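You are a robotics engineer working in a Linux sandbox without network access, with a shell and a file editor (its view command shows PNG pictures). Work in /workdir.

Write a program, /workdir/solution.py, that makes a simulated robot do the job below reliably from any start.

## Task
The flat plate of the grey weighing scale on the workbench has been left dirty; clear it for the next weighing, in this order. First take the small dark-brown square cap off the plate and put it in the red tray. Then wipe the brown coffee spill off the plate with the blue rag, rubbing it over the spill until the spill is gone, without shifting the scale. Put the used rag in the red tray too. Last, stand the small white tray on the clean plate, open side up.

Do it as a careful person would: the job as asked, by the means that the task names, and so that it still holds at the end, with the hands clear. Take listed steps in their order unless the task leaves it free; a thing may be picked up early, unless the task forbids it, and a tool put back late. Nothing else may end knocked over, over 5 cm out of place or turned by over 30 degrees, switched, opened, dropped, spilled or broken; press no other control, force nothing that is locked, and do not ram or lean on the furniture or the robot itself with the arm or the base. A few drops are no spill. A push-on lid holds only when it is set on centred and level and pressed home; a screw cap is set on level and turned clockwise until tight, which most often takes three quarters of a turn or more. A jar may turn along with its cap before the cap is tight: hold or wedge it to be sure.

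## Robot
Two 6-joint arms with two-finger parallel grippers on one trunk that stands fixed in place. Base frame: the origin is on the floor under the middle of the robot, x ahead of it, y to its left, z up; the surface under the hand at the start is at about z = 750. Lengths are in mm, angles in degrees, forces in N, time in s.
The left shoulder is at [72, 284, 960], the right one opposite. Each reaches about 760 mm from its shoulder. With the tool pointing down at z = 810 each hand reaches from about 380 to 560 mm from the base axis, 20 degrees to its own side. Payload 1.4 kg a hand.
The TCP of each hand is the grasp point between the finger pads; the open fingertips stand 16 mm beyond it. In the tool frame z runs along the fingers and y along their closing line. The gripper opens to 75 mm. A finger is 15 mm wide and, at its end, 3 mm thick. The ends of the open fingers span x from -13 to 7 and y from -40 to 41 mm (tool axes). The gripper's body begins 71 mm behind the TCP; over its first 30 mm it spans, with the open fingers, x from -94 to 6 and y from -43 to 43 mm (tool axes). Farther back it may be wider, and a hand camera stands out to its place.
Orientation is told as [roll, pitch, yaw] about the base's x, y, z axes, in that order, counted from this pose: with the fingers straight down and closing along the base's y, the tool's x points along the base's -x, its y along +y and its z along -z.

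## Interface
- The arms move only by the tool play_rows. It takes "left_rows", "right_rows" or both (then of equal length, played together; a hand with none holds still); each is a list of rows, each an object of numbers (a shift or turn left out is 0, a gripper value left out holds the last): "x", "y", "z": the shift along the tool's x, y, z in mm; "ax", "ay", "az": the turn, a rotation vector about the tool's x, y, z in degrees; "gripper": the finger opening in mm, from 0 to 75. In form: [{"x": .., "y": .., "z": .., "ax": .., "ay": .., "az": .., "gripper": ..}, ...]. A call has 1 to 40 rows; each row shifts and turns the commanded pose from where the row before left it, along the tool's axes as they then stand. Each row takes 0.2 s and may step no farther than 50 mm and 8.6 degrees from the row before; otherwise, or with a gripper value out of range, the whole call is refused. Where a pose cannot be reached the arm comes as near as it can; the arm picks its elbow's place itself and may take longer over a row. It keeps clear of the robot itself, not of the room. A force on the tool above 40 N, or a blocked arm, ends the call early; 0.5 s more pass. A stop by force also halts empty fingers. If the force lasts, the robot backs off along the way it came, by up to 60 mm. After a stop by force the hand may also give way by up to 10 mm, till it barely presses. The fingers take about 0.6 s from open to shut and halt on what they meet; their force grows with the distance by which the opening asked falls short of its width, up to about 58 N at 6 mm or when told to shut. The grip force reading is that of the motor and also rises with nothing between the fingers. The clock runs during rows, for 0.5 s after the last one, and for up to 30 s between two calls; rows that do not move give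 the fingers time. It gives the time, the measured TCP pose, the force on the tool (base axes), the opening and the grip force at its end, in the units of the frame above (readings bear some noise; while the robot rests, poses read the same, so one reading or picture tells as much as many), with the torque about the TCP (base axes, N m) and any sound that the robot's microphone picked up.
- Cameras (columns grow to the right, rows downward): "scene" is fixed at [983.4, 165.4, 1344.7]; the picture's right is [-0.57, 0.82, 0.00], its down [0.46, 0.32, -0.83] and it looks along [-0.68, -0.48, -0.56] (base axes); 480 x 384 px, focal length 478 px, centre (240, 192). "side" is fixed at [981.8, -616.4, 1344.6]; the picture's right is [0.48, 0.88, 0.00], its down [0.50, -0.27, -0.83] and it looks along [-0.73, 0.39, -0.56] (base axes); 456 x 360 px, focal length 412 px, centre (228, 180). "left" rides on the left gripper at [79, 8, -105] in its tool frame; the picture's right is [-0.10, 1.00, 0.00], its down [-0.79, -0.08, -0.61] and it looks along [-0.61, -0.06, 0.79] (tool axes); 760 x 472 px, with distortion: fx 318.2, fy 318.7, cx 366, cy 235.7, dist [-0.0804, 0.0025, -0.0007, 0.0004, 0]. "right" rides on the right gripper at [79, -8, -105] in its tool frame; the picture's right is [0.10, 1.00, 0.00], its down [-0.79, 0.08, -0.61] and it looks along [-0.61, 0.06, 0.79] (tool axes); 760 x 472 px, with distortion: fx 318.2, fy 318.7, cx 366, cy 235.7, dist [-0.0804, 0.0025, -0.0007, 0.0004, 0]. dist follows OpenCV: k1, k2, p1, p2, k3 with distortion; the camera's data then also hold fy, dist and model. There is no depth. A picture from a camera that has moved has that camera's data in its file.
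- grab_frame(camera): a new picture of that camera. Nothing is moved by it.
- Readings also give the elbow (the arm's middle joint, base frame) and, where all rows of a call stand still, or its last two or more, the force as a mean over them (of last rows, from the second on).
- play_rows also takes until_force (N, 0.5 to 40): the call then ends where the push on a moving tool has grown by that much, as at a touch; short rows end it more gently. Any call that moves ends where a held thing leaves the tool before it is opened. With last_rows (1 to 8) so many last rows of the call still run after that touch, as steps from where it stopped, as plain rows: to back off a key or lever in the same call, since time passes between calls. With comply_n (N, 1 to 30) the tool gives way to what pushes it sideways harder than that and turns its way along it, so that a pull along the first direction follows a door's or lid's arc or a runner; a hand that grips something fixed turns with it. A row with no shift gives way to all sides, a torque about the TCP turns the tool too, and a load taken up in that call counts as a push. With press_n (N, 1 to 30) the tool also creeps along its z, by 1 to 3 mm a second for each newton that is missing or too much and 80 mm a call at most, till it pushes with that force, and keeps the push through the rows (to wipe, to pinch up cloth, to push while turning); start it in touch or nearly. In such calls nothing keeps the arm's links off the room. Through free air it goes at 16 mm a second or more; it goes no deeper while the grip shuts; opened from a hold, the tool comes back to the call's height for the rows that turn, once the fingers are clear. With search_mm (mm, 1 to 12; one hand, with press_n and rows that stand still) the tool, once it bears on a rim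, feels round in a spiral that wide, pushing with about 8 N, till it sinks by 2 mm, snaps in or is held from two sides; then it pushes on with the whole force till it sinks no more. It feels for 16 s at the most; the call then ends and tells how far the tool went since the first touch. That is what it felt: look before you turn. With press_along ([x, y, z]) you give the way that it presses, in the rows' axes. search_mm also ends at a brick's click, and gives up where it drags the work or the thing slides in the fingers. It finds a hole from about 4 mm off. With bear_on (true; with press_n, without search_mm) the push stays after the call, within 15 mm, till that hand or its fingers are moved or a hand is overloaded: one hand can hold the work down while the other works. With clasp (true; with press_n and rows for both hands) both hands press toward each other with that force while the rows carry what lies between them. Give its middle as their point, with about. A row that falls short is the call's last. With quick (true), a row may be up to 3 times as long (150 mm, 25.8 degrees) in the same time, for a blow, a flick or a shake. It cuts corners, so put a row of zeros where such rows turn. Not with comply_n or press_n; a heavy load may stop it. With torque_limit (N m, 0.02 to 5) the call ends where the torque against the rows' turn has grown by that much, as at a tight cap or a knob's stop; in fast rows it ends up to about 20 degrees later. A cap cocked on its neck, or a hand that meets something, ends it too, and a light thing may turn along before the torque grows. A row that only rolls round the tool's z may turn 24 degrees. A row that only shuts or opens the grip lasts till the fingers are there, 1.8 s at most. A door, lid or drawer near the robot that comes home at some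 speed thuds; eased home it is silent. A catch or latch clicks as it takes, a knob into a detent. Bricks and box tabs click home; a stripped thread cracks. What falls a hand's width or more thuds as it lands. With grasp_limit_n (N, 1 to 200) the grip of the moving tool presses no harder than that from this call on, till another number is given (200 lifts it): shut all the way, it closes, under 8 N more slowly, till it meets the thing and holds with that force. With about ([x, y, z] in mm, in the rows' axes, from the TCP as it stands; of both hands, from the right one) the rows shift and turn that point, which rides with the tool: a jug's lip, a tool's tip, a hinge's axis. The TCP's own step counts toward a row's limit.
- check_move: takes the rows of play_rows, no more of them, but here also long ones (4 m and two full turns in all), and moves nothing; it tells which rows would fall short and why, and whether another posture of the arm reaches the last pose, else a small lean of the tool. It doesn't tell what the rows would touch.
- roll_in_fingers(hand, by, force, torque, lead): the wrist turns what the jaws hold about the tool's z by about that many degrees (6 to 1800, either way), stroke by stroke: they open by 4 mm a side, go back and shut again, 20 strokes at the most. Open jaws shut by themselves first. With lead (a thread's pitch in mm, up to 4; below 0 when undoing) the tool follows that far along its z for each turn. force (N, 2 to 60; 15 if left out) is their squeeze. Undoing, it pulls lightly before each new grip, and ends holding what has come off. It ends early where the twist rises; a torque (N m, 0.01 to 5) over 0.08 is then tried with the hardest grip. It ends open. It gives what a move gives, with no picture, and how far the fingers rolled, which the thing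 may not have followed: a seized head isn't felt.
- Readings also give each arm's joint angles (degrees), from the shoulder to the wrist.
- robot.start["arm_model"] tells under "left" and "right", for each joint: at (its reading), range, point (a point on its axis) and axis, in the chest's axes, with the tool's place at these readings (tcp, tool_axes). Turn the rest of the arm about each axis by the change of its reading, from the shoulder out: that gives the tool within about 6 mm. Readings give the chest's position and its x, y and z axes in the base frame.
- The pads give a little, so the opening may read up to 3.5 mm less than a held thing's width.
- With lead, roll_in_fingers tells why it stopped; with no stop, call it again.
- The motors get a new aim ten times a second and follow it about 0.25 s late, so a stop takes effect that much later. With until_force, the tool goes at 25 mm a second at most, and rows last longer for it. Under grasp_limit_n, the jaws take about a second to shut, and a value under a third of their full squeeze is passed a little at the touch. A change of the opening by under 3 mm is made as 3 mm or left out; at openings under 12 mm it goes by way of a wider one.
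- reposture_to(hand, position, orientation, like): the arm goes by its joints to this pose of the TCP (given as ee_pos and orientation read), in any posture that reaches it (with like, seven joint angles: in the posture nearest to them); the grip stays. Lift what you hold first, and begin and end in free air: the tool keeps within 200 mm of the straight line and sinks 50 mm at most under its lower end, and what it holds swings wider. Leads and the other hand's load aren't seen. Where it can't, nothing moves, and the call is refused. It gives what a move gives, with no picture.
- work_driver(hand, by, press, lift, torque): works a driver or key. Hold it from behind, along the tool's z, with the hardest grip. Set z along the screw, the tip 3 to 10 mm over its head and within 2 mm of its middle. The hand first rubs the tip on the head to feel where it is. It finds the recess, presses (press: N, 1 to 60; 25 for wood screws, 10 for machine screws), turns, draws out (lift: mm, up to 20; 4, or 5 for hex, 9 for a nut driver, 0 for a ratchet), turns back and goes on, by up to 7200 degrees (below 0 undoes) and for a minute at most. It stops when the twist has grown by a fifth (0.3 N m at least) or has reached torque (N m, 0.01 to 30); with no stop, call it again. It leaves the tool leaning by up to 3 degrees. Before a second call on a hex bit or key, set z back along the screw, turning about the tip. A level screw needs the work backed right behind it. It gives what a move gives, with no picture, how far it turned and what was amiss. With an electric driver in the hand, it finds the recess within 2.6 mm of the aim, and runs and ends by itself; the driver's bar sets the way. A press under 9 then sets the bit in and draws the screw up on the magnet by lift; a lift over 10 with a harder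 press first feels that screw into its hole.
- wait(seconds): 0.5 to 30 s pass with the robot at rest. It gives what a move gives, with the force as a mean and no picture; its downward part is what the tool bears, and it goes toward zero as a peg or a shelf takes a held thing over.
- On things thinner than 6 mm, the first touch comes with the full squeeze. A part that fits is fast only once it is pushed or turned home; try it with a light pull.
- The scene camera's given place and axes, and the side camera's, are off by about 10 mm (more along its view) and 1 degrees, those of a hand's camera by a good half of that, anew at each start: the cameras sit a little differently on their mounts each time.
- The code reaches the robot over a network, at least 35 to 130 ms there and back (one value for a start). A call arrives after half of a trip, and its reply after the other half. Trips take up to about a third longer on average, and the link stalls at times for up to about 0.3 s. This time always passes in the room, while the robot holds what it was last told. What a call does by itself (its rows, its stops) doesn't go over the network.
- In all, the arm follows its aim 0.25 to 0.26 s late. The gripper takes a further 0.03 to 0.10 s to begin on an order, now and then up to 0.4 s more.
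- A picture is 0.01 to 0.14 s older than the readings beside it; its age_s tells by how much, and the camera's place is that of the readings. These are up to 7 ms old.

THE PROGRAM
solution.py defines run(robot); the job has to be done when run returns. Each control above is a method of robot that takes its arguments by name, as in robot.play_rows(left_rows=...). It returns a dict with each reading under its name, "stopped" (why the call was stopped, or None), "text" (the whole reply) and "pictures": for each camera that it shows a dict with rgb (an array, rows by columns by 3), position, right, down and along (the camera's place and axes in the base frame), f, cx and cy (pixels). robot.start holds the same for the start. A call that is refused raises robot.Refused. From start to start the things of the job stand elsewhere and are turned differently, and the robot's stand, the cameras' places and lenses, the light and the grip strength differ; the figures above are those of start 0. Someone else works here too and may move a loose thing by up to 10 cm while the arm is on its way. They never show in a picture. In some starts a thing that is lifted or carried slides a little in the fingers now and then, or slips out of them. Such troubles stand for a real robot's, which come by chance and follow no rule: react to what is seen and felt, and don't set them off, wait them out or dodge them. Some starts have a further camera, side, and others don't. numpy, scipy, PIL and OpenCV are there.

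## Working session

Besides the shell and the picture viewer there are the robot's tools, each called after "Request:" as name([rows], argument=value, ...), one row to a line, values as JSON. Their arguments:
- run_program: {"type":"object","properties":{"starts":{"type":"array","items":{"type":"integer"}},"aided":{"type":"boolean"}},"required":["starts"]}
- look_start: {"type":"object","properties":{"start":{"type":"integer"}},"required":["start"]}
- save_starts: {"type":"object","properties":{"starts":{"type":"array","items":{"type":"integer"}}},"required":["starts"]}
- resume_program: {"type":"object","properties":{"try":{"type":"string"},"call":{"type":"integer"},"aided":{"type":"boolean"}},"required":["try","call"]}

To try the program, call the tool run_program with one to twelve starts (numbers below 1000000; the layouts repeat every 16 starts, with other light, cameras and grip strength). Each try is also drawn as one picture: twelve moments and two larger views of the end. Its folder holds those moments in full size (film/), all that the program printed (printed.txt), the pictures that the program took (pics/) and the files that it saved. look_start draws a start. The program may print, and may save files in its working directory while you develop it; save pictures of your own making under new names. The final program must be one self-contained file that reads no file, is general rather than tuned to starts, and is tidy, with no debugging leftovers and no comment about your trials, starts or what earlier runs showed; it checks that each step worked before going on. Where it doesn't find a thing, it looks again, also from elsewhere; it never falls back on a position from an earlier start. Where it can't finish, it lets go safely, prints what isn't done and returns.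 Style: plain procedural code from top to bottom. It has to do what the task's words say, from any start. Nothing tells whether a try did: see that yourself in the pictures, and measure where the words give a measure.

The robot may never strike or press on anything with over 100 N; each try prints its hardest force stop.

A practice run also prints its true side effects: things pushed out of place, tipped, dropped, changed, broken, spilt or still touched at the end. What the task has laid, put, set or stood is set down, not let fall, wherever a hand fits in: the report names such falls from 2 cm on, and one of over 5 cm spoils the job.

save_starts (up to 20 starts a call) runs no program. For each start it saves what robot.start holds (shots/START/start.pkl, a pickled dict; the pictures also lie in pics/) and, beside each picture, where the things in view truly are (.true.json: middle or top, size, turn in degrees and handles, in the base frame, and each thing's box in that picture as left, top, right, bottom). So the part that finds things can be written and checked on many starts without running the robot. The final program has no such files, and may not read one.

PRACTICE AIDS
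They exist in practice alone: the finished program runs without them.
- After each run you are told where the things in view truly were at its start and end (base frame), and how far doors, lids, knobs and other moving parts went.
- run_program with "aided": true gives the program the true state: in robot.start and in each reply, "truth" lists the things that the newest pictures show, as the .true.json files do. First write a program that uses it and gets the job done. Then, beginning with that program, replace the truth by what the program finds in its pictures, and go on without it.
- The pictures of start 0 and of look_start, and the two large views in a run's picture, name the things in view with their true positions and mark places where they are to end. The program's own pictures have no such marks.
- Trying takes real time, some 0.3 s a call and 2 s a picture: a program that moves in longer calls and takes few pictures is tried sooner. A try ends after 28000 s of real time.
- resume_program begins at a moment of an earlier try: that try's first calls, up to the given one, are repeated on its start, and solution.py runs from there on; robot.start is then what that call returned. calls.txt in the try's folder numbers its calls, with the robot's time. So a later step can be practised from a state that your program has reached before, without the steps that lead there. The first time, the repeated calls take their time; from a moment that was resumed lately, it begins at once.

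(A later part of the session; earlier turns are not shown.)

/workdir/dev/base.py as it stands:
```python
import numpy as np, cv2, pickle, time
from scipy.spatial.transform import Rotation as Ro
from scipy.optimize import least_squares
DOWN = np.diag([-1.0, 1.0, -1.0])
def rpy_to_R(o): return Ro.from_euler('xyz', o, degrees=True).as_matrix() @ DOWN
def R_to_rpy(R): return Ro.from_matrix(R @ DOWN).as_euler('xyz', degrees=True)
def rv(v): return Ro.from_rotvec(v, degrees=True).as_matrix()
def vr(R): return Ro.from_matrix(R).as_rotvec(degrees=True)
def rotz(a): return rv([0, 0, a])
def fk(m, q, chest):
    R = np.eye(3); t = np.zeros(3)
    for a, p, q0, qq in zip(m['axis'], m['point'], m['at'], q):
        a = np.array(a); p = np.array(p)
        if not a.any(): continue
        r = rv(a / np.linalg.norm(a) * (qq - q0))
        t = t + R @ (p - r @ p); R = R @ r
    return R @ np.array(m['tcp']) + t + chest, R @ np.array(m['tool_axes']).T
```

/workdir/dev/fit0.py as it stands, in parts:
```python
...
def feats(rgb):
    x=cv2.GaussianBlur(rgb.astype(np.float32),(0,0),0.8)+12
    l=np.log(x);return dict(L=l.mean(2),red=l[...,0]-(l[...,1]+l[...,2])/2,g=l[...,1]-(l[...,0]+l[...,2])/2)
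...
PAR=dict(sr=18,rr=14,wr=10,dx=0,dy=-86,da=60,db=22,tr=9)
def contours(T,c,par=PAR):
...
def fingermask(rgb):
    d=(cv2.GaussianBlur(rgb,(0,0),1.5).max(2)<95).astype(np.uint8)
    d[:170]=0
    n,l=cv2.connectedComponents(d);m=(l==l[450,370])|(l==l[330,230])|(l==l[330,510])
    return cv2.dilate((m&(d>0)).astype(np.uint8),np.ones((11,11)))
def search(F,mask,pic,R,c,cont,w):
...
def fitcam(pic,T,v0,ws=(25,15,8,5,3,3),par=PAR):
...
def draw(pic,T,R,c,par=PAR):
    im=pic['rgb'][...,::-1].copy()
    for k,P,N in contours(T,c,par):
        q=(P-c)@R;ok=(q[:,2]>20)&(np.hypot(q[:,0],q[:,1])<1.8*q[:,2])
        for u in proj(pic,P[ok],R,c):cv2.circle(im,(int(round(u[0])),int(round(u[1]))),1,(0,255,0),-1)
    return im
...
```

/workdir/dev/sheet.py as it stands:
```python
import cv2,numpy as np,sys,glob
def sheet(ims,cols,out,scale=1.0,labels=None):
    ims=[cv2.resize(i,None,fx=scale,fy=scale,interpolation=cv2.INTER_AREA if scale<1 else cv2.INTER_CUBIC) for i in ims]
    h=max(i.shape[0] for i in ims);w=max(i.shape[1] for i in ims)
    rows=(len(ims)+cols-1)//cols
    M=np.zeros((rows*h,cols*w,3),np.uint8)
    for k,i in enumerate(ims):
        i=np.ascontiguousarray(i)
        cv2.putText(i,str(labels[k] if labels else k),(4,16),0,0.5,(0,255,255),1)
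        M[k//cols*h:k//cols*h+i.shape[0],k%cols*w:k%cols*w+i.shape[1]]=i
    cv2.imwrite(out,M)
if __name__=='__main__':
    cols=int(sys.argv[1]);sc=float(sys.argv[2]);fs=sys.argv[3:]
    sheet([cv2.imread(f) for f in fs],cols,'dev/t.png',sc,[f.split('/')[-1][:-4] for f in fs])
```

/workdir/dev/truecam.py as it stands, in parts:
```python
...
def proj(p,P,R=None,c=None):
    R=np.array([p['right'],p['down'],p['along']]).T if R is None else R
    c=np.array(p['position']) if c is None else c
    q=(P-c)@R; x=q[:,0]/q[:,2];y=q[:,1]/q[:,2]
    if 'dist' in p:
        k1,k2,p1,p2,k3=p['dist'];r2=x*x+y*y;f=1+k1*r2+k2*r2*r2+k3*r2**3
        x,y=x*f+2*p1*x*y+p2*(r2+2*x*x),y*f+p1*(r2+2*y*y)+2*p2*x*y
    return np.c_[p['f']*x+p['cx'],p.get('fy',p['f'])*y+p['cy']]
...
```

View /workdir/dev/t.png

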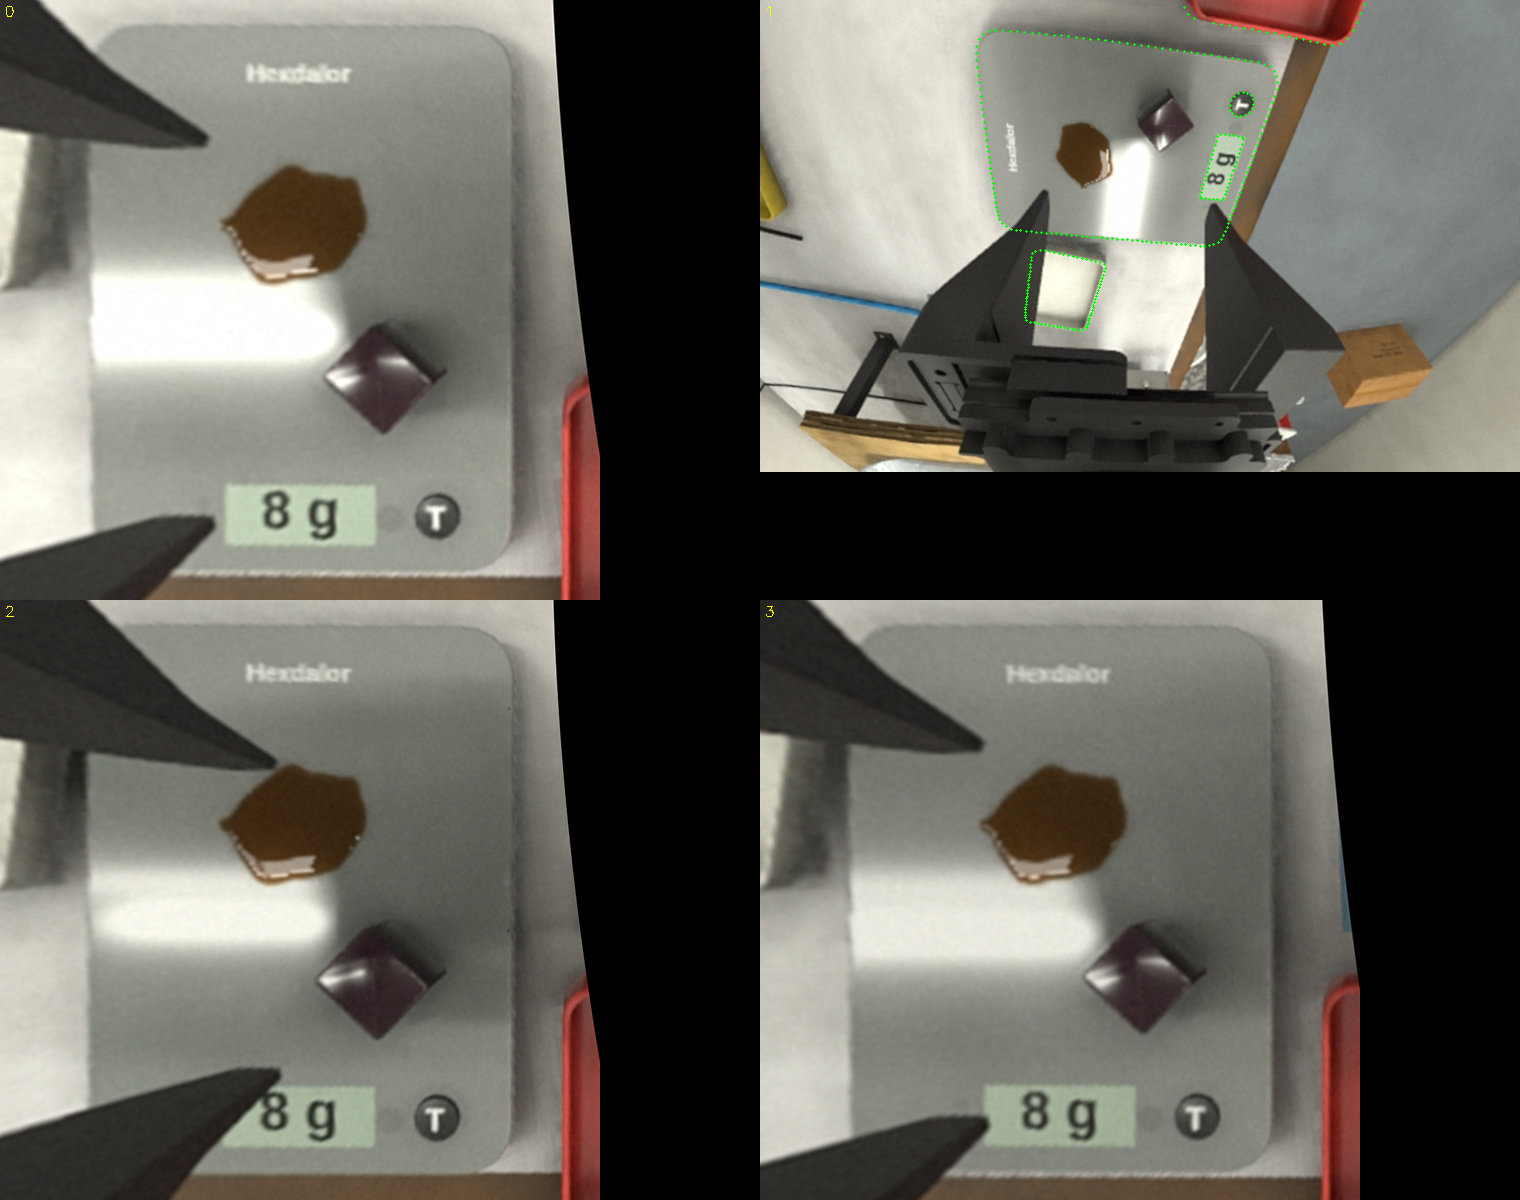

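```bash
cd /workdir; cat > dev/fit1.py <<'E'
from fit0 import *
np.set_printoptions(precision=1,suppress=True,linewidth=200)
PAR.update(db=24,sr=22)
out={}
for s in (0,7,11,22):
    d=pickle.load(open(f'runs/005_start{s}/log.pkl','rb'));T={t['name']:t for t in d['truth']}
    rng=np.random.default_rng(0);e=d['log'][1]
    best=max((fitcam(e['pic'],T,np.r_[rng.normal(0,3,3),0,0,0]) for k in range(20)),key=lambda r:r[2]);out[s]=[]
    for i,e in enumerate(d['log']):
        T.update({t['name']:t for t in e['truth']})
        v,(R,c),n,sd=max((fitcam(e['pic'],T,best[0]+np.r_[rng.normal(0,1,3)*(k>0),0,0,0]) for k in range(4)),key=lambda r:r[2])
        out[s].append(dict(v=v,R=R,c=c,n=n,sd=sd,r=e['r'],T=dict(T),pic=e['pic']))
        if s in(0,11):print(s,i,np.array(e['r']['right_joint angles']),v,n,sd[[0,1,3,4,5]])
    out[s]=dict(fits=out[s],model=d['model'])
pickle.dump(out,open('dev/fits.pkl','wb'))
for key,vals in dict(sr=(18,20,22,24),rr=(8,10,12,14,16),wr=(6,8,10,12)).items():
    print(key,[(x,sum(fitcam(f['pic'],f['T'],f['v'],(3,3),{**PAR,key:x})[2] for s in out for f in out[s]['fits'][2:14])) for x in vals])
E
time PYTHONPATH=dev python3 dev/fit1.py
```

```text
Traceback (most recent call last):
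  File "/workdir/dev/fit1.py", line 1, in <module>
    from fit0 import *
  File "/workdir/dev/fit0.py", line 2, in <module>
    from base import *
  File "/workdir/dev/base.py", line 1, in <module>
    import numpy as np, cv2, pickle, time
ModuleNotFoundError: No module named 'cv2'

real	0m0.099s
user	0m0.146s
sys	0m0.011s
```

```bash
cd /workdir; time python3 dev/fit1.py
```

```text
0 0 [-14.6  -3.2   0.   97.2  86.5  89.5 -15. ] [-2.8 -2.4  0.5  0.2 -0.5 11.8] 260 [0.1 0.2 1.5 0.6 0.2]
0 1 [-3.3 20.3  0.  80.6 79.6 89.6 -3.6] [-3.2 -2.2  0.6  3.4 -2.7 13.3] 249 [0.1 0.2 1.5 0.5 0.2]
0 2 [-3.  30.7  0.  83.1 66.  89.7 -2.9] [-3.2 -2.5  0.5  4.3 -2.5 13.3] 227 [0.1 0.1 0.8 0.3 0.1]
0 3 [-3.  33.7  0.  89.8 56.  89.7 -2.9] [-3.1 -1.9  0.8  0.9 -1.5 13.3] 205 [0.  0.2 0.7 0.2 0.1]
0 4 [  2.4  34.7   0.   86.5  58.5  89.9 -57.2] [-1.1 -2.9 -0.5  3.3  1.   9.2] 194 [0.1 0.1 0.3 0.4 0.2]
0 5 [-7.8 35.4  0.  85.1 59.2 90.  52. ] [-2.9  0.8  2.5 -2.9  0.4 13.3] 126 [0.2 0.1 0.6 0.9 0.2]
0 6 [-9.2 30.3  0.  94.5 55.5 90.1 90.4] [-1.2  2.   3.5 -4.7  5.4 12.6] 156 [0.1 0.1 0.3 0.4 0.2]
0 7 [  3.4  29.8   0.   95.5  55.4  90.1 -96.2] [ 2.2 -2.8 -0.1  4.7 10.9 10.1] 139 [0.1 0.1 0.4 0.6 0.2]
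0 8 [ -2.9  22.9   0.  106.7  25.9  89.1  -3. ] [-2.9 -1.2  0.9  0.2  4.1 10.1] 152 [0.1 0.1 0.6 0.3 0.3]
0 9 [-10.7  34.5   0.   84.2  64.9  70.7 -11. ] [-2.7 -1.4 -0.4 -1.6 -2.6 12. ] 228 [0.1 0.2 0.8 0.2 0.1]
0 10 [  5.3  34.2   0.   86.2  62.1 109.7   5.3] [-3.2 -2.8  1.8  7.5 -1.4 13.5] 216 [0.  0.1 0.5 0.2 0.1]
0 11 [  0.1   6.2   0.  116.9  57.2  90.4   0.4] [-2.9 -1.1  0.7 -2.6  2.3 13.6] 169 [0.1 0.1 0.7 0.5 0.3]
0 12 [-12.9   7.7   0.  119.   52.9  90.3 -32.5] [ -1.7  -1.2  -0.3 -11.    3.1  12. ] 146 [0.1 0.1 0.6 0.8 0.3]
0 13 [  9.    7.7   0.  119.9  52.6  90.   28.7] [-4.  -0.1  1.5 -0.5 -2.3 18.7] 185 [0.1 0.1 0.6 0.3 0.4]
0 14 [-3.5 45.4  0.  62.4 57.1 89.4 -3.1] [-2.7 -2.2  0.6  4.2  1.8 11.4] 119 [0.1 0.2 1.3 0.4 0.2]
0 15 [-3.5 46.5  0.  70.  33.1 88.7 -3. ] [-2.2 -3.8 -1.3 14.7  6.6 16.9] 67 [0.5 0.2 0.9 2.3 0.5]
0 16 [-3.4 54.6  0.  65.4 30.7 88.7 -3. ] [-2.6 -1.   1.1 -1.5  3.7  8.8] 61 [0.3 0.1 0.6 0.8 0.3]
0 17 [-3.  31.2  0.  83.1 65.7 89.7 -2.8] [-3.3 -2.7  0.4  4.9 -3.  13.2] 214 [0.1 0.2 1.  0.3 0.1]
0 18 [  4.4  32.6   0.  100.2  46.5  89.9 -42.4] [-1.8 -2.6 -0.5  2.9  1.  11. ] 137 [0.1 0.1 0.3 0.3 0.1]
0 19 [-3.1 20.   0.  80.6 78.9 89.9 -3.3] [-3.3 -2.1  0.4  3.4 -1.7 13.2] 255 [0.1 0.2 1.7 0.5 0.2]
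11 0 [-24.3   8.4   0.   83.2  88.2  89.5 -24. ] [ -5.4  -4.6  -2.7   7.1 -19.5   2.1] 218 [0.1 0.3 2.2 1.  0.8]
11 1 [-3.3 20.   0.  80.3 79.7 89.5 -3.7] [ -6.9  -2.9  -1.8   9.4 -18.1   4.5] 248 [0.1 0.2 1.2 0.5 0.2]
11 2 [-3.1 30.9  0.  82.7 66.3 89.5 -3.2] [ -7.   -3.   -1.8  10.  -18.6   4.5] 215 [0.1 0.2 1.  0.3 0.2]
11 3 [-3.1 33.7  0.  89.7 56.2 89.5 -3.2] [ -6.8  -2.3  -1.8   6.9 -16.1   4.3] 214 [0.1 0.1 0.7 0.2 0.1]
11 4 [  2.2  34.6   0.   86.6  58.4  89.4 -57.2] [-2.7 -4.6 -3.9 11.3 -7.3 -1.4] 204 [0.1 0.1 0.4 0.5 0.2]
11 5 [-7.8 35.5  0.  85.  59.1 89.9 51.8] [ -6.4   2.9   2.3  -4.1 -13.7   3.8] 181 [0.1 0.1 0.4 0.6 0.1]
11 6 [-9.2 30.5  0.  94.2 55.7 89.9 90.5] [-11.8  13.8   2.5 -43.7 -43.9  18.3] 55 [0.1 0.4 1.3 0.6 0.5]
11 7 [  3.3  29.6   0.   95.8  55.3  90.  -96.1] [ 2.7 -5.3 -3.7 16.1  8.3 -1.9] 192 [0.1 0.  0.2 0.5 0.2]
11 8 [ -2.8  23.1   0.  106.2  26.3  89.1  -2.8] [ -7.8   1.   -0.9 -10.1 -12.2   6.2] 123 [0.1 0.2 0.9 0.4 0.4]
11 9 [-10.7  34.8   0.   83.8  65.   70.7 -11.1] [ -5.7  -1.5  -3.9   1.8 -18.8   3.3] 252 [0.1 0.2 0.9 0.3 0.2]
11 10 [  5.2  34.4   0.   86.   62.2 109.6   5.2] [ -7.   -3.5   0.8  15.5 -16.6   3.1] 195 [0.1 0.1 0.6 0.3 0.1]
11 11 [  0.1   6.    0.  117.   56.7  90.3   0.2] [ -7.   -1.6  -1.5   4.  -16.1   3.4] 246 [0.  0.1 0.6 0.3 0.3]
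11 12 [-13.    7.6   0.  118.9  52.9  90.3 -32.6] [ -4.4  -3.1  -3.4  -3.8 -11.8   0.8] 186 [0.1 0.1 0.6 0.6 0.3]
11 13 [  9.1   7.7   0.  120.   52.3  89.9  28.7] [ -8.2   1.1   0.2   3.9 -18.4  14.1] 183 [0.1 0.1 0.4 0.4 0.4]
11 14 [-3.5 45.4  0.  61.5 57.5 89.3 -3.2] [ -6.3  -1.3  -1.    4.2 -11.   -0.6] 117 [0.1 0.3 1.6 0.5 0.4]
11 15 [-3.5 46.5  0.  69.9 32.9 88.6 -3.2] [-6.7 -1.6 -0.7  5.2 -5.2 -4.3] 76 [0.1 0.3 1.3 0.5 0.5]
11 16 [-3.4 54.5  0.  65.5 30.8 88.6 -3.2] [-6.6 -1.6 -0.7  5.5 -6.7 -5.1] 71 [0.1 0.3 0.8 0.3 0.4]
11 17 [-3.  31.6  0.  83.7 65.1 89.8 -2.8] [ -7.   -3.   -1.8   9.9 -18.3   4.6] 225 [0.1 0.2 0.9 0.3 0.2]
11 18 [  4.3  32.7   0.  100.1  46.6  89.8 -42.2] [-4.1 -4.7 -3.8 12.6 -8.9  1.8] 180 [0.1 0.1 0.3 0.3 0.1]
11 19 [-3.  20.2  0.  80.2 78.9 90.  -3.4] [ -7.   -3.   -2.1  11.4 -17.8   4.7] 246 [0.1 0.2 1.2 0.5 0.2]
sr [(18, np.int64(8465)), (20, np.int64(8491)), (22, np.int64(8465)), (24, np.int64(8363))]
rr [(8, np.int64(8510)), (10, np.int64(8505)), (12, np.int64(8499)), (14, np.int64(8465)), (16, np.int64(8500))]
wr [(6, np.int64(8411)), (8, np.int64(8433)), (10, np.int64(8465)), (12, np.int64(8566))]
real	0m54.075s
user	0m52.176s
sys	0m3.226s
```

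```bash
cd /workdir; cat > dev/fit2.py <<'E'
from fit0 import *
np.set_printoptions(precision=1,suppress=True,linewidth=200)
PAR.update(db=24,sr=20,wr=12,rr=12)
D=pickle.load(open('dev/fits.pkl','rb'))
J=[0,1,3,4,5,6]
for s in D:
    m=D[s]['model']['right'];Fs=D[s]['fits'];chest=np.array([0,0,960.])
    obs=[]
    for f in Fs:
        if f['n']<60 or np.abs(f['v'][3:]).max()>35: continue
        pic=f['pic'];F=feats(pic['rgb']);P,u,n,wt=search(F,fingermask(pic['rgb']),pic,f['R'],f['c'],contours(f['T'],f['c']),2)
        obs.append((f,P,u,n,wt))
    def pose(f,x):
        q=np.array(f['r']['right_joint angles']);dq=np.zeros(7);dq[J]=x[:6]
        p0,R0=fk(m,q,chest)
        reach=(np.hypot(p0[0]-60,p0[1]+300)-350)/300
        dq[1]+=x[12]*reach;dq[3]+=x[13]*reach
        p1,R1=fk(m,q+dq,chest)
        pic=f['pic'];Rc=np.array([pic['right'],pic['down'],pic['along']]).T;c=np.array(pic['position'])
        Rm=R0.T@Rc@rv(x[6:9]);cm=R0.T@(c-p0)+x[9:12]
        return R1@Rm,p1+R1@cm,p1-p0
    for sag in (0.001,2):
        def res(x):
            o=[((proj(f['pic'],P,*pose(f,x)[:2])-u)*n).sum(1)*wt for f,P,u,n,wt in obs]
            return np.concatenate(o+[x[:6]/3,x[6:9]/.6,x[9:12]/5,x[12:]/sag])
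        r=least_squares(res,np.zeros(14),loss='soft_l1');x=r.x
        print(s,'dq',x[:6],'mount',x[6:9],x[9:12],'sag',x[12:],'med px',np.median(np.abs(r.fun)).round(2))
    if s in (0,11,7):
      for f,P,u,n,wt in obs:
        R,c,d=pose(f,x);tip=np.array([0,-15,140.])
        print('   ',np.array(f['r']['right_ee_pos']),'tcp err',d,'resid at tip',(f['c']+f['R']@tip)-(c+R@tip),'rot',vr(f['R']@R.T))
E
time python3 dev/fit2.py
```

```text
0 dq [ 0.3 -1.3  2.4 -3.6  1.4  3. ] mount [-0.8  1.1 -0.5] [-7.6 -3.8  4.1] sag [0.  0.2] med px 1.04
0 dq [ 0.2 -2.1  2.9 -3.7  1.3  4.9] mount [-0.2  2.5 -2.1] [-10.5  -8.2   5.6] sag [-0.4  1.2] med px 0.87
    [ 259.6 -362.5 1026.2] tcp err [ 4.7 -0.4 -4.5] resid at tip [-2.8 -0.3  3.6] rot [-0.   0.1 -0.3]
    [ 376.7 -319.4  980. ] tcp err [ 3.9  1.1 -2.2] resid at tip [-2.1  1.7 -0.5] rot [-0.4 -0.3 -0.3]
    [ 419.9 -320.4  902.9] tcp err [ 3.1  1.3 -0.8] resid at tip [-1.   1.7 -1.8] rot [-0.6 -0.4 -0.4]
    [ 421.5 -320.3  853.9] tcp err [ 2.7  1.4 -0.2] resid at tip [ 0.1 -0.1 -2. ] rot [-0.  -0.3 -0.2]
    [ 449.2 -320.4  860.9] tcp err [-0.7 -0.   1.3] resid at tip [-0.7 -0.3 -1.3] rot [ 0.5 -0.5  0.2]
    [ 450.  -318.1  861.9] tcp err [ 5.3 -0.7 -0. ] resid at tip [-0.5 -0.7 -1. ] rot [ 0.2 -0.2  0.1]
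    [ 449.7 -318.9  857.2] tcp err [ 4.8 -3.2  0.4] resid at tip [-1.2 -1.6  0.2] rot [ 0.4 -0.4  0. ]
    [ 449.7 -320.8  856.3] tcp err [-2.  -2.6  2.1] resid at tip [-0.8  3.  -0.7] rot [-0.5 -0.6 -0.1]
    [ 469.2 -320.1  856.5] tcp err [0.1 1.7 2.8] resid at tip [2.7 0.6 2.3] rot [ 0.3 -0.1  0.2]
    [ 417.8 -319.9  881.8] tcp err [ 2.1  1.  -0.8] resid at tip [-1.6 -0.9 -1.7] rot [-0.1 -0.3 -0.1]
    [ 419.3 -319.4  876.2] tcp err [ 3.   1.7 -0.9] resid at tip [-0.5  3.  -3. ] rot [-0.5 -0.5 -0.5]
    [ 301.2 -300.4  898.8] tcp err [ 4.   1.  -3.5] resid at tip [ 1.5 -1.2  3. ] rot [0.3 0.4 0.3]
    [ 300.7 -380.5  883.1] tcp err [ 1.7  0.2 -2.4] resid at tip [ 4.9 -7.   2.1] rot [0.9 0.7 1.1]
    [ 300.4 -240.4  879.3] tcp err [ 5.3  1.4 -3.3] resid at tip [ 2.2  0.3 -2.5] rot [-0.1 -0.3  0.3]
    [ 539.  -330.3  884.5] tcp err [2.9 1.8 3. ] resid at tip [ 0.   2.  -1.4] rot [-0.4 -0.3 -0.4]
    [ 600.3 -331.4  857. ] tcp err [0.5 2.2 5.3] resid at tip [ 7.6  8.3 -2. ] rot [-2.7 -0.1 -1.4]
    [ 616.1 -332.   811.7] tcp err [1.  2.2 6. ] resid at tip [-0.1 -1.1 -1.1] rot [ 0.6 -0.2  0.4]
    [ 420.2 -320.1  899.2] tcp err [ 3.1  1.3 -0.8] resid at tip [-1.5  1.8 -1.9] rot [-0.9 -0.5 -0.5]
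    [ 414.6 -302.1  819.2] tcp err [-0.3  0.6  1.1] resid at tip [-0.   1.3 -1.5] rot [ 0.4 -0.4  0.4]
    [ 379.6 -319.9  981.6] tcp err [ 3.9  1.1 -2.1] resid at tip [-1.3  2.   0.1] rot [-0.4 -0.3 -0.1]
7 dq [ -0.6  -3.    4.5  -5.7  -0.5 -19.4] mount [ -1.6 -12.6  16.2] [-2.2 49.4 -2.9] sag [0.  0.6] med px 1.26
7 dq [ -0.6  -4.    5.2  -6.   -0.6 -32.5] mount [ -1.  -20.4  26.7] [-16.6  73.4  -1.4] sag [-0.5  1.8] med px 1.06
    [ 248.6 -302.3 1032. ] tcp err [ 13.5 -24.1  -8.1] resid at tip [-2.9 -0.1 12.7] rot [-0.1  1.  -0.2]
    [ 378.1 -317.4  981.2] tcp err [ 10.2 -25.6  -1.7] resid at tip [-1.7  2.6 -0. ] rot [-0.4 -0.3 -0.2]
    [ 420.  -318.9  903.1] tcp err [  9.2 -26.    1.1] resid at tip [-0.8  1.6 -2.5] rot [-0.4 -0.3 -0.2]
    [ 422.1 -318.8  854.2] tcp err [  8.7 -25.9   2.3] resid at tip [ 0.3  1.5 -2.8] rot [-0.5 -0.2 -0.4]
    [ 449.6 -320.7  861.3] tcp err [25.1 -8.5  4.8] resid at tip [-1.3  2.  -2.4] rot [-0.4 -0.8 -0.2]
    [ 449.3 -318.6  861.6] tcp err [-15.2 -20.4   2.1] resid at tip [-0.9 -3.5 -1.8] rot [ 0.5 -0.3  0.1]
    [ 450.4 -318.5  857.1] tcp err [-23.9  -5.1   2.5] resid at tip [-1.4 -3.2 -0.1] rot [ 0.4 -0.6 -0. ]
    [ 447.4 -321.3  856.5] tcp err [22.3  8.2  5. ] resid at tip [-1.   5.4 -0.5] rot [-1.5 -1.  -0.3]
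    [ 470.3 -319.2  857.2] tcp err [  3.7 -26.2   9.7] resid at tip [3.8 1.  3.6] rot [-0.  -0.4  0.2]
    [ 418.1 -319.4  881.5] tcp err [  9.4 -25.   -6.2] resid at tip [-1.2 -2.  -3.4] rot [-0.2 -0.1  0.1]
    [ 420.1 -319.7  876.8] tcp err [  7.6 -24.5   8.4] resid at tip [-0.5  3.1 -3.1] rot [-0.5 -0.4 -0.5]
    [ 302.7 -299.4  899.5] tcp err [ 10.  -24.6  -4.4] resid at tip [-1.3  0.3  3.8] rot [-0.2  0.3  0.1]
    [ 301.5 -379.8  882.9] tcp err [ 16.6 -21.5  -2.2] resid at tip [ 4.9 -8.2  4.9] rot [0.6 0.8 0.8]
    [ 301.5 -239.3  880.1] tcp err [  1.6 -25.   -4.6] resid at tip [ 2.6 -1.1 -5.4] rot [-0.1 -0.8  0.5]
    [ 540.8 -329.8  889.5] tcp err [  9.  -27.3   9.9] resid at tip [ 0.5  3.1 -2.5] rot [-0.7 -0.2 -0.5]
    [ 601.7 -331.1  857.9] tcp err [  4.5 -27.6  15.5] resid at tip [-1.4  1.5  1.3] rot [-0.2 -0.7  0.2]
    [ 419.8 -320.5  898. ] tcp err [  9.3 -25.9   1. ] resid at tip [-0.3  0.6 -2.8] rot [-0.6 -0.3 -0.5]
    [ 415.6 -303.1  819. ] tcp err [ 23.  -13.4   4.7] resid at tip [ 0.8  3.1 -3.1] rot [-0.6 -0.6 -0.3]
    [ 380.1 -319.1  980.8] tcp err [ 10.3 -25.6  -1.4] resid at tip [-1.2  2.2  0.4] rot [-0.4 -0.2 -0.2]
11 dq [ 1.3 -2.6  4.  -6.1  2.7  1.9] mount [-2.4 -0.3 -1.1] [10.9  4.4  1.3] sag [0.  0.4] med px 1.9
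11 dq [ 0.9 -3.8  5.1 -6.6  2.2  3.2] mount [-1.4  1.1 -2.3] [ 6.7 -0.8  2.9] sag [-1.3  2.6] med px 1.53
    [ 295.3 -424.4 1033.9] tcp err [ 7.9 -3.4 -4.1] resid at tip [-7.9 -2.3  0.4] rot [-0.  -0.1 -0.9]
    [ 377.5 -319.7  982.6] tcp err [ 7.5  0.7 -2.7] resid at tip [-2.9  0.3  0. ] rot [ 0.2 -0.4 -0.4]
    [ 420.1 -320.3  903.3] tcp err [ 6.   1.4 -0. ] resid at tip [-1.5 -0.2 -2.8] rot [ 0.  -0.7 -0.5]
    [ 421.3 -320.5  854.2] tcp err [5.4 1.5 1.1] resid at tip [ 0.5 -1.5 -2.6] rot [ 0.5 -0.4 -0.1]
    [ 449.5 -320.   860.8] tcp err [2.8 1.2 4. ] resid at tip [-0.4  0.5 -1.8] rot [ 0.7 -0.2  0.2]
    [ 450.3 -318.4  861.9] tcp err [6.3 0.3 1.7] resid at tip [-2.1 -5.6 -2. ] rot [ 1.2 -1.5  0.1]
    [ 448.5 -321.2  856.4] tcp err [ 1.3 -0.5  5.3] resid at tip [-3.2  4.3 -0.6] rot [-0.6 -1.5 -0.5]
    [ 469.5 -319.4  857. ] tcp err [0.4 2.4 6.9] resid at tip [ 11.2 -10.7  -0.8] rot [ 2.4 -1.2  2.7]
    [ 419.6 -319.8  881.7] tcp err [ 4.4  0.9 -1.3] resid at tip [-2.6 -2.8 -3.8] rot [ 0.4 -0.4  0.3]
    [ 419.6 -319.8  875.7] tcp err [5.7 2.4 1.2] resid at tip [-1.4  2.5 -3.5] rot [ 0.5 -0.7 -0.8]
    [ 303.1 -300.3  898.9] tcp err [ 8.4 -0.  -5.1] resid at tip [-2.6 -1.2  4.7] rot [1.  0.1 0.2]
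    [ 300.9 -380.9  883.6] tcp err [ 6.4 -1.7 -3.2] resid at tip [ 1.7 -8.6  3.6] rot [1.  0.9 0.8]
    [ 301.2 -239.8  878.9] tcp err [ 8.7  1.1 -4.9] resid at tip [ 4.4 -0.2 -3.7] rot [ 0.9 -0.9  0.5]
    [ 540.8 -329.9  888.1] tcp err [5.  3.3 8.3] resid at tip [-0.3 -3.6 -2.3] rot [ 1.5 -0.3  0.3]
    [ 601.4 -331.   857.4] tcp err [ 0.3  4.4 13. ] resid at tip [ 1.8 -4.   1.6] rot [ 1.3 -1.   0.3]
    [ 614.9 -331.1  811.6] tcp err [ 1.7  4.6 14.5] resid at tip [-0.5 -4.  -1.1] rot [ 1.4 -1.   0.2]
    [ 419.1 -320.   894.2] tcp err [5.9 1.4 0. ] resid at tip [-1.4 -0.3 -2.8] rot [ 0.  -0.6 -0.5]
    [ 414.3 -302.6  819. ] tcp err [3.3 1.3 3.3] resid at tip [ 0.4  3.  -2.3] rot [ 0.4 -0.5  0. ]
    [ 381.8 -319.5  981.5] tcp err [ 7.4  0.8 -2.3] resid at tip [-2.5  2.1 -0.1] rot [-0.1 -0.5 -0.3]
22 dq [-0.1  0.7 -0.9  1.  -0.7 -1.6] mount [-0.4  0.5  0.5] [ 2.2 -3.7 -7.1] sag [-0. -0.] med px 0.82
22 dq [-0.1  0.9 -1.   1.1 -0.7 -1.5] mount [-0.5  0.5  0.4] [ 2.4 -3.8 -7.1] sag [-0.2  0.1] med px 0.83
real	0m20.290s
user	0m37.969s
sys	0m0.168s
```

```bash
cd /workdir; cat > dev/fit3.py <<'E'
from fit0 import *
np.set_printoptions(precision=1,suppress=True,linewidth=200)
PAR.update(db=24,sr=20,wr=12,rr=12)
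D=pickle.load(open('dev/fits.pkl','rb'))
ims=[]
for s,i in ((0,12),(0,13),(0,4),(22,12)):
    f=D[s]['fits'][i]
    v,(R,c),n,sd=fitcam(f['pic'],f['T'],f['v'],(5,3,3));print(v,n)
    ims.append(draw(f['pic'],f['T'],R,c)[:330,100:])
sheet(ims,2,'dev/t.png',1.4)
E
python3 dev/fit3.py
```

```text
[ -1.7  -1.1  -0.3 -11.3   2.7  12. ] 155
[-4.   0.   1.6 -1.1 -2.6 18.8] 171
[-1.1 -2.9 -0.5  3.5  1.   9.2] 203
[  0.    4.6   0.4 -21.3   5.2  -3.8] 121
```

View /workdir/dev/t.png

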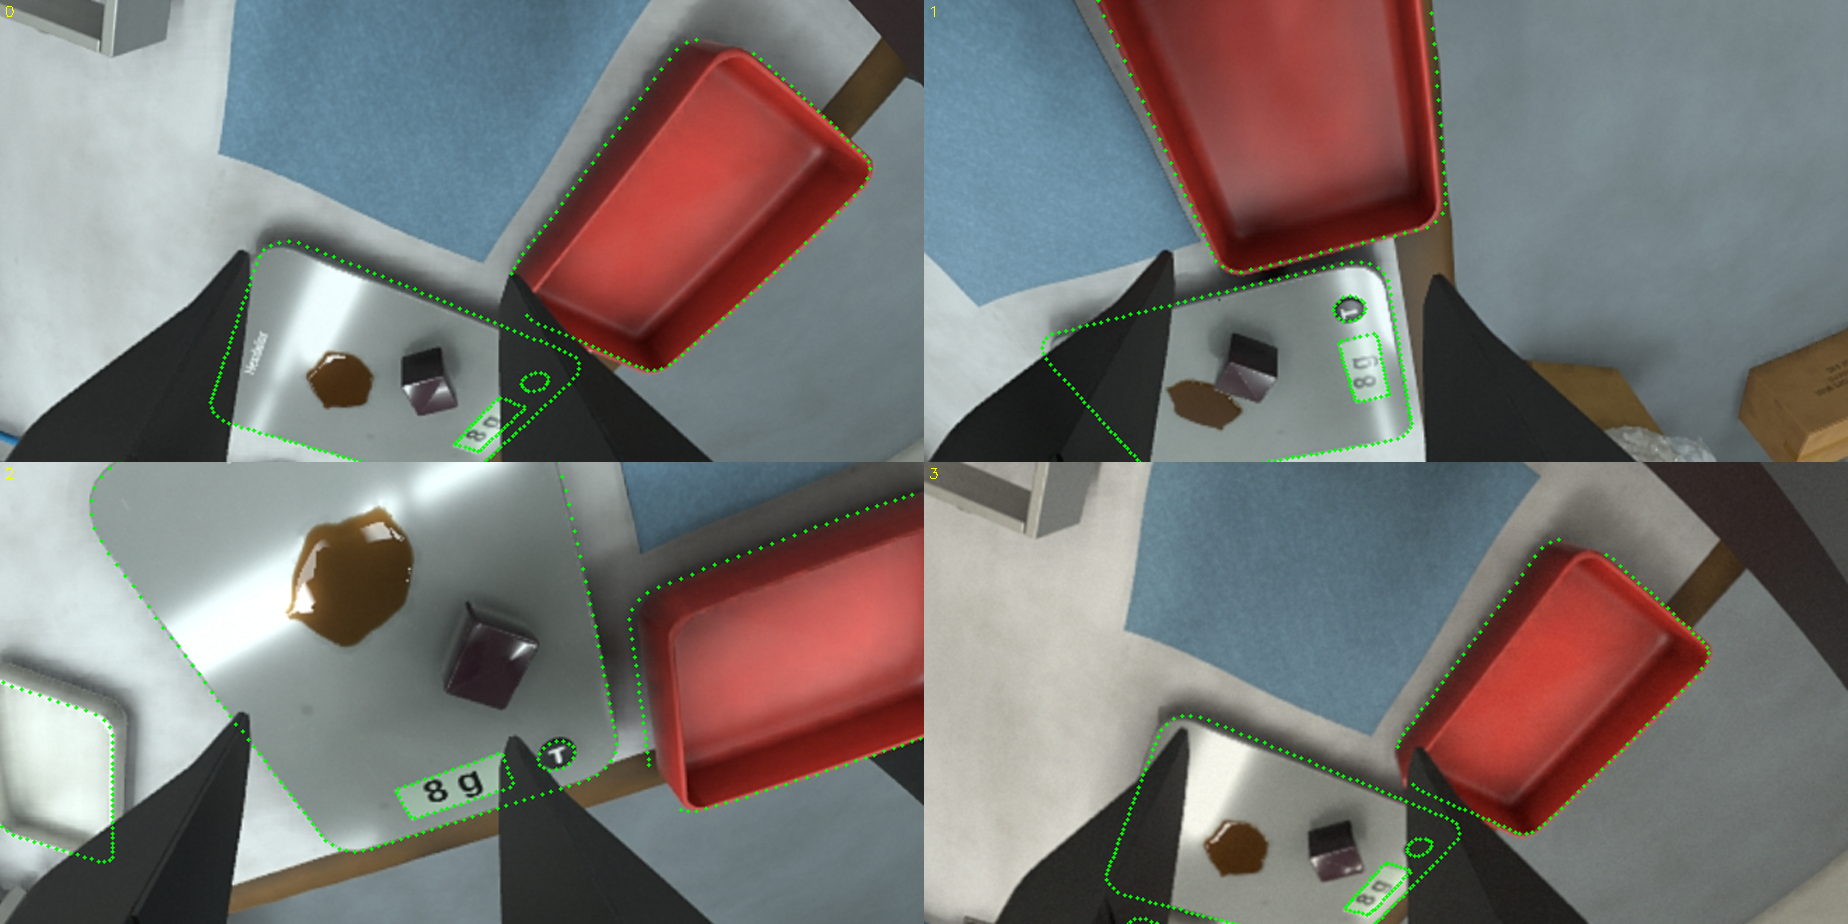

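```bash
cd /workdir; cat > dev/mot.py <<'E'
LOG = open('log.txt', 'w')
S = {}
def say(*a): print(*a, file=LOG, flush=True)
def pose(h):
    r = S['r']; return np.array(r[h + '_ee_pos']), rpy_to_R(r[h + '_orientation'])
def play(robot, h, rows, tag='', **kw):
    for i in range(0, len(rows), 40):
        r = robot.play_rows(**{h + '_rows': rows[i:i + 40]}, **kw); S['r'] = r
        say(f"{r['time_s']:6.1f}", tag, r[h + '_ee_pos'], r[h + '_orientation'], 'F', r[h + '_contact_force'], 'gap', r[h + '_finger_gap'], r[h + '_grip_force'], r['stopped'] or '', {k: v for k, v in r.items() if not k.startswith(('left_', 'right_', 'chest', 'right j', 'left j')) and k not in ('text', 'pictures', 'truth', 'stopped', 'time_s')} or '')
        if r['stopped']: break
    return r
def rows_for(h, pts, step=30, turn=8, grip=None):
    p, R = pose(h); rows = []
    for p1, R1 in pts:
        p1 = np.array(p1, float); R1 = R if R1 is None else R1
        w = vr(R.T @ R1); n = int(max(1, np.ceil(np.linalg.norm(p1 - p) / step), np.ceil(np.linalg.norm(w) / turn)))
        d = (p1 - p) / n
        for k in range(n):
            s = R.T @ d
            rows.append(dict(zip(('x', 'y', 'z', 'ax', 'ay', 'az'), map(float, np.r_[s, w / n]))))
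            R = R @ rv(w / n)
        p = p1
    if grip is not None: rows[0]['gripper'] = grip
    return rows
def go(robot, h, p, R=None, step=30, grip=None, fix=0, tag='go', **kw):
    r = play(robot, h, rows_for(h, [(p, R)], step, grip=grip), tag, **kw)
    for k in range(fix):
        if np.linalg.norm(pose(h)[0] - p) < 1.5: break
        r = play(robot, h, rows_for(h, [(p, R)], step), 'fix')
    return r
def pics(robot, *cams):
    for c in cams:
        g = robot.grab_frame(camera=c)
    for t in g.get('truth', []):
        if t['name'] in ('cleaning rag', 'square bottle cap', 'kitchen scale', 'reject tray') or 'spill' in t['name']: say('      ', {k: v for k, v in t.items() if k not in ('own_corners', 'size')})
E
cat > dev/exp.py <<'E'
def run(robot):
    S['r'] = robot.start; h = 'right'
    T = {t['name']: t for t in robot.start['truth']}
    cap = T['square bottle cap']; c = np.array(cap['centre']); yaw = (cap['yaw'] + 45) % 90 - 45
    R = rpy_to_R([0, 0, yaw])
    go(robot, h, c + [0, 0, 70], R, fix=2)
    go(robot, h, c + [0, 0, 12], R, step=10, fix=3)
    pics(robot, h)
    play(robot, h, [{'gripper': 0}], 'close', grasp_limit_n=15)
    go(robot, h, c + [0, 0, 70], R, step=15)
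    pics(robot, h)
    red = np.array(T['reject tray']['centre'])
    go(robot, h, red + [45, 0, 80], DOWN, fix=1)
    go(robot, h, red + [45, 0, 0], DOWN, step=5, until_force=5)
    play(robot, h, [{'gripper': 50}], 'open', grasp_limit_n=200)
    go(robot, h, red + [45, 0, 90], DOWN, step=15)
    pics(robot, h)
    rag = np.array(T['cleaning rag']['centre'])
    go(robot, h, rag + [0, 0, 100], DOWN, grip=60)
    go(robot, h, rag + [0, 0, 35], DOWN, fix=2)
    go(robot, h, rag + [0, 0, -10], DOWN, step=4, until_force=5)
    play(robot, h, [{}] * 3, 'press', press_n=5)
    pics(robot, h)
    play(robot, h, [{'gripper': 0}] + [{}] * 5, 'pinch', press_n=5)
    pics(robot, 'scene', h)
    go(robot, h, rag + [0, 0, 80], DOWN, step=15)
    pics(robot, 'scene', h)
    go(robot, h, rag + [0, 0, 180], DOWN, step=15)
    pics(robot, 'scene', 'side', h)
    pan = np.array(T['kitchen scale pan']['top']) + [0, -15, 0]
    go(robot, h, pan + [0, 0, 160], DOWN, step=20)
    pics(robot, 'scene', h)
    go(robot, h, pan + [0, 0, 40], DOWN, step=15, fix=1)
    pics(robot, 'scene', h)
    go(robot, h, pan + [0, 0, -10], DOWN, step=4, until_force=5)
    pics(robot, 'scene', h)
    for k in range(2):
        p = pose(h)[0]; z = p[2]
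        pts = [([pan[0] + a, pan[1] + b, z], None) for a, b in [(-30, -20), (30, -20), (30, 0), (-30, 0), (-30, 20), (30, 20), (0, 0)]]
        play(robot, h, rows_for(h, pts, 12), 'wipe', press_n=5)
        pics(robot, 'scene', h)
        go(robot, h, pan + [0, 0, 160], DOWN, step=20)
        pics(robot, 'scene', 'side', h)
        if k == 0:
            go(robot, h, pan + [0, 0, 40], DOWN, step=15, fix=1)
            go(robot, h, pan + [0, 0, -10], DOWN, step=4, until_force=5)
    go(robot, h, red + [0, 0, 170], DOWN, step=20, fix=1)
    pics(robot, 'scene', h)
    go(robot, h, red + [0, 0, 20], DOWN, step=10)
    pics(robot, 'scene', h)
    play(robot, h, [{'gripper': 40}], 'open')
    go(robot, h, red + [0, 0, 170], DOWN, step=15)
    go(robot, h, red + [30, 0, 200], DOWN, step=15, grip=75)
    pics(robot, 'scene', 'side', h)
E
cat dev/base.py dev/mot.py dev/exp.py > solution.py
```

```text
(no output)
```

Request:
run_program(starts=[22], aided=true)

```text
start 22: the program ran to its end; ended at 80 s after 71 calls; force stops 0; side effects: none; picture: runs/006_start22/film.png
truly, at the start (base frame, mm): square bottle cap middle [411.0, -293.0, 781.0], turned 136.0 degrees; reject tray middle [270.0, -235.0, 767.0], turned -180.0 degrees; cleaning rag middle [258.0, -388.0, 751.0], its own corners [[337.0, -306.0, 751.0], [180.0, -309.0, 751.0], [181.0, -466.0, 753.0], [338.0, -463.0, 751.0]], 100% lying open; weighing tray middle [621.0, -370.0, 760.0], turned -9.0 degrees; kitchen scale pan top [450.0, -338.0, 768.0], turned -180.0 degrees; kitchen scale tare button middle [395.0, -234.0, 769.0], slid to -0.0 (shut 0.0, open 2.0); staking pin middle [139.0, -535.0, 796.0], slid to -0.0 (shut 0.0, open 6.0); kitchen scale middle [450.0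, -320.0, 759.0], turned -180.0 degrees; right press trigger middle [73.0, -498.0, 785.0], slid to -0.0 (shut 0.0, open 3.0)
truly, at the end (base frame, mm): square bottle cap middle [320.0, -237.0, 767.0], turned -178.0 degrees; reject tray middle [270.0, -235.0, 767.0], turned 180.0 degrees; cleaning rag middle [272.0, -233.0, 768.0], its own corners [[334.0, -226.0, 784.0], [217.0, -249.0, 755.0], [201.0, -243.0, 755.0], [333.0, -251.0, 777.0]], 43% lying open; weighing tray middle [621.0, -370.0, 760.0], turned -9.0 degrees; kitchen scale pan top [450.0, -338.0, 768.0], turned 180.0 degrees; kitchen scale tare button middle [395.0, -234.0, 769.0], slid to -0.0 (shut 0.0, open 2.0); kitchen scale middle [450.0, -320.0, 759.0], turned 180.0 degrees; right press trigger middle [73.0, -498.0, 785.0], slid to -0.0 (shut 0.0, open 3.0)
truly, parts that move: kitchen scale tare button slides from 0 (shut) to 2 (open) mm: -0 at the start, -0 to -0 on the way, -0 at the end; staking pin slides from 0 (shut) to 6 (open) mm: -0 at the start, -0 to -0 on the way, -0 at the end; right press trigger slides from 0 (shut) to 3 (open) mm: -0 at the start, -0 to -0 on the way, -0 at the end; middle press air lever turns from 90 (shut) to 0 (open) degrees: 0 at the start, 0 to 0 on the way, 0 at the end
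```

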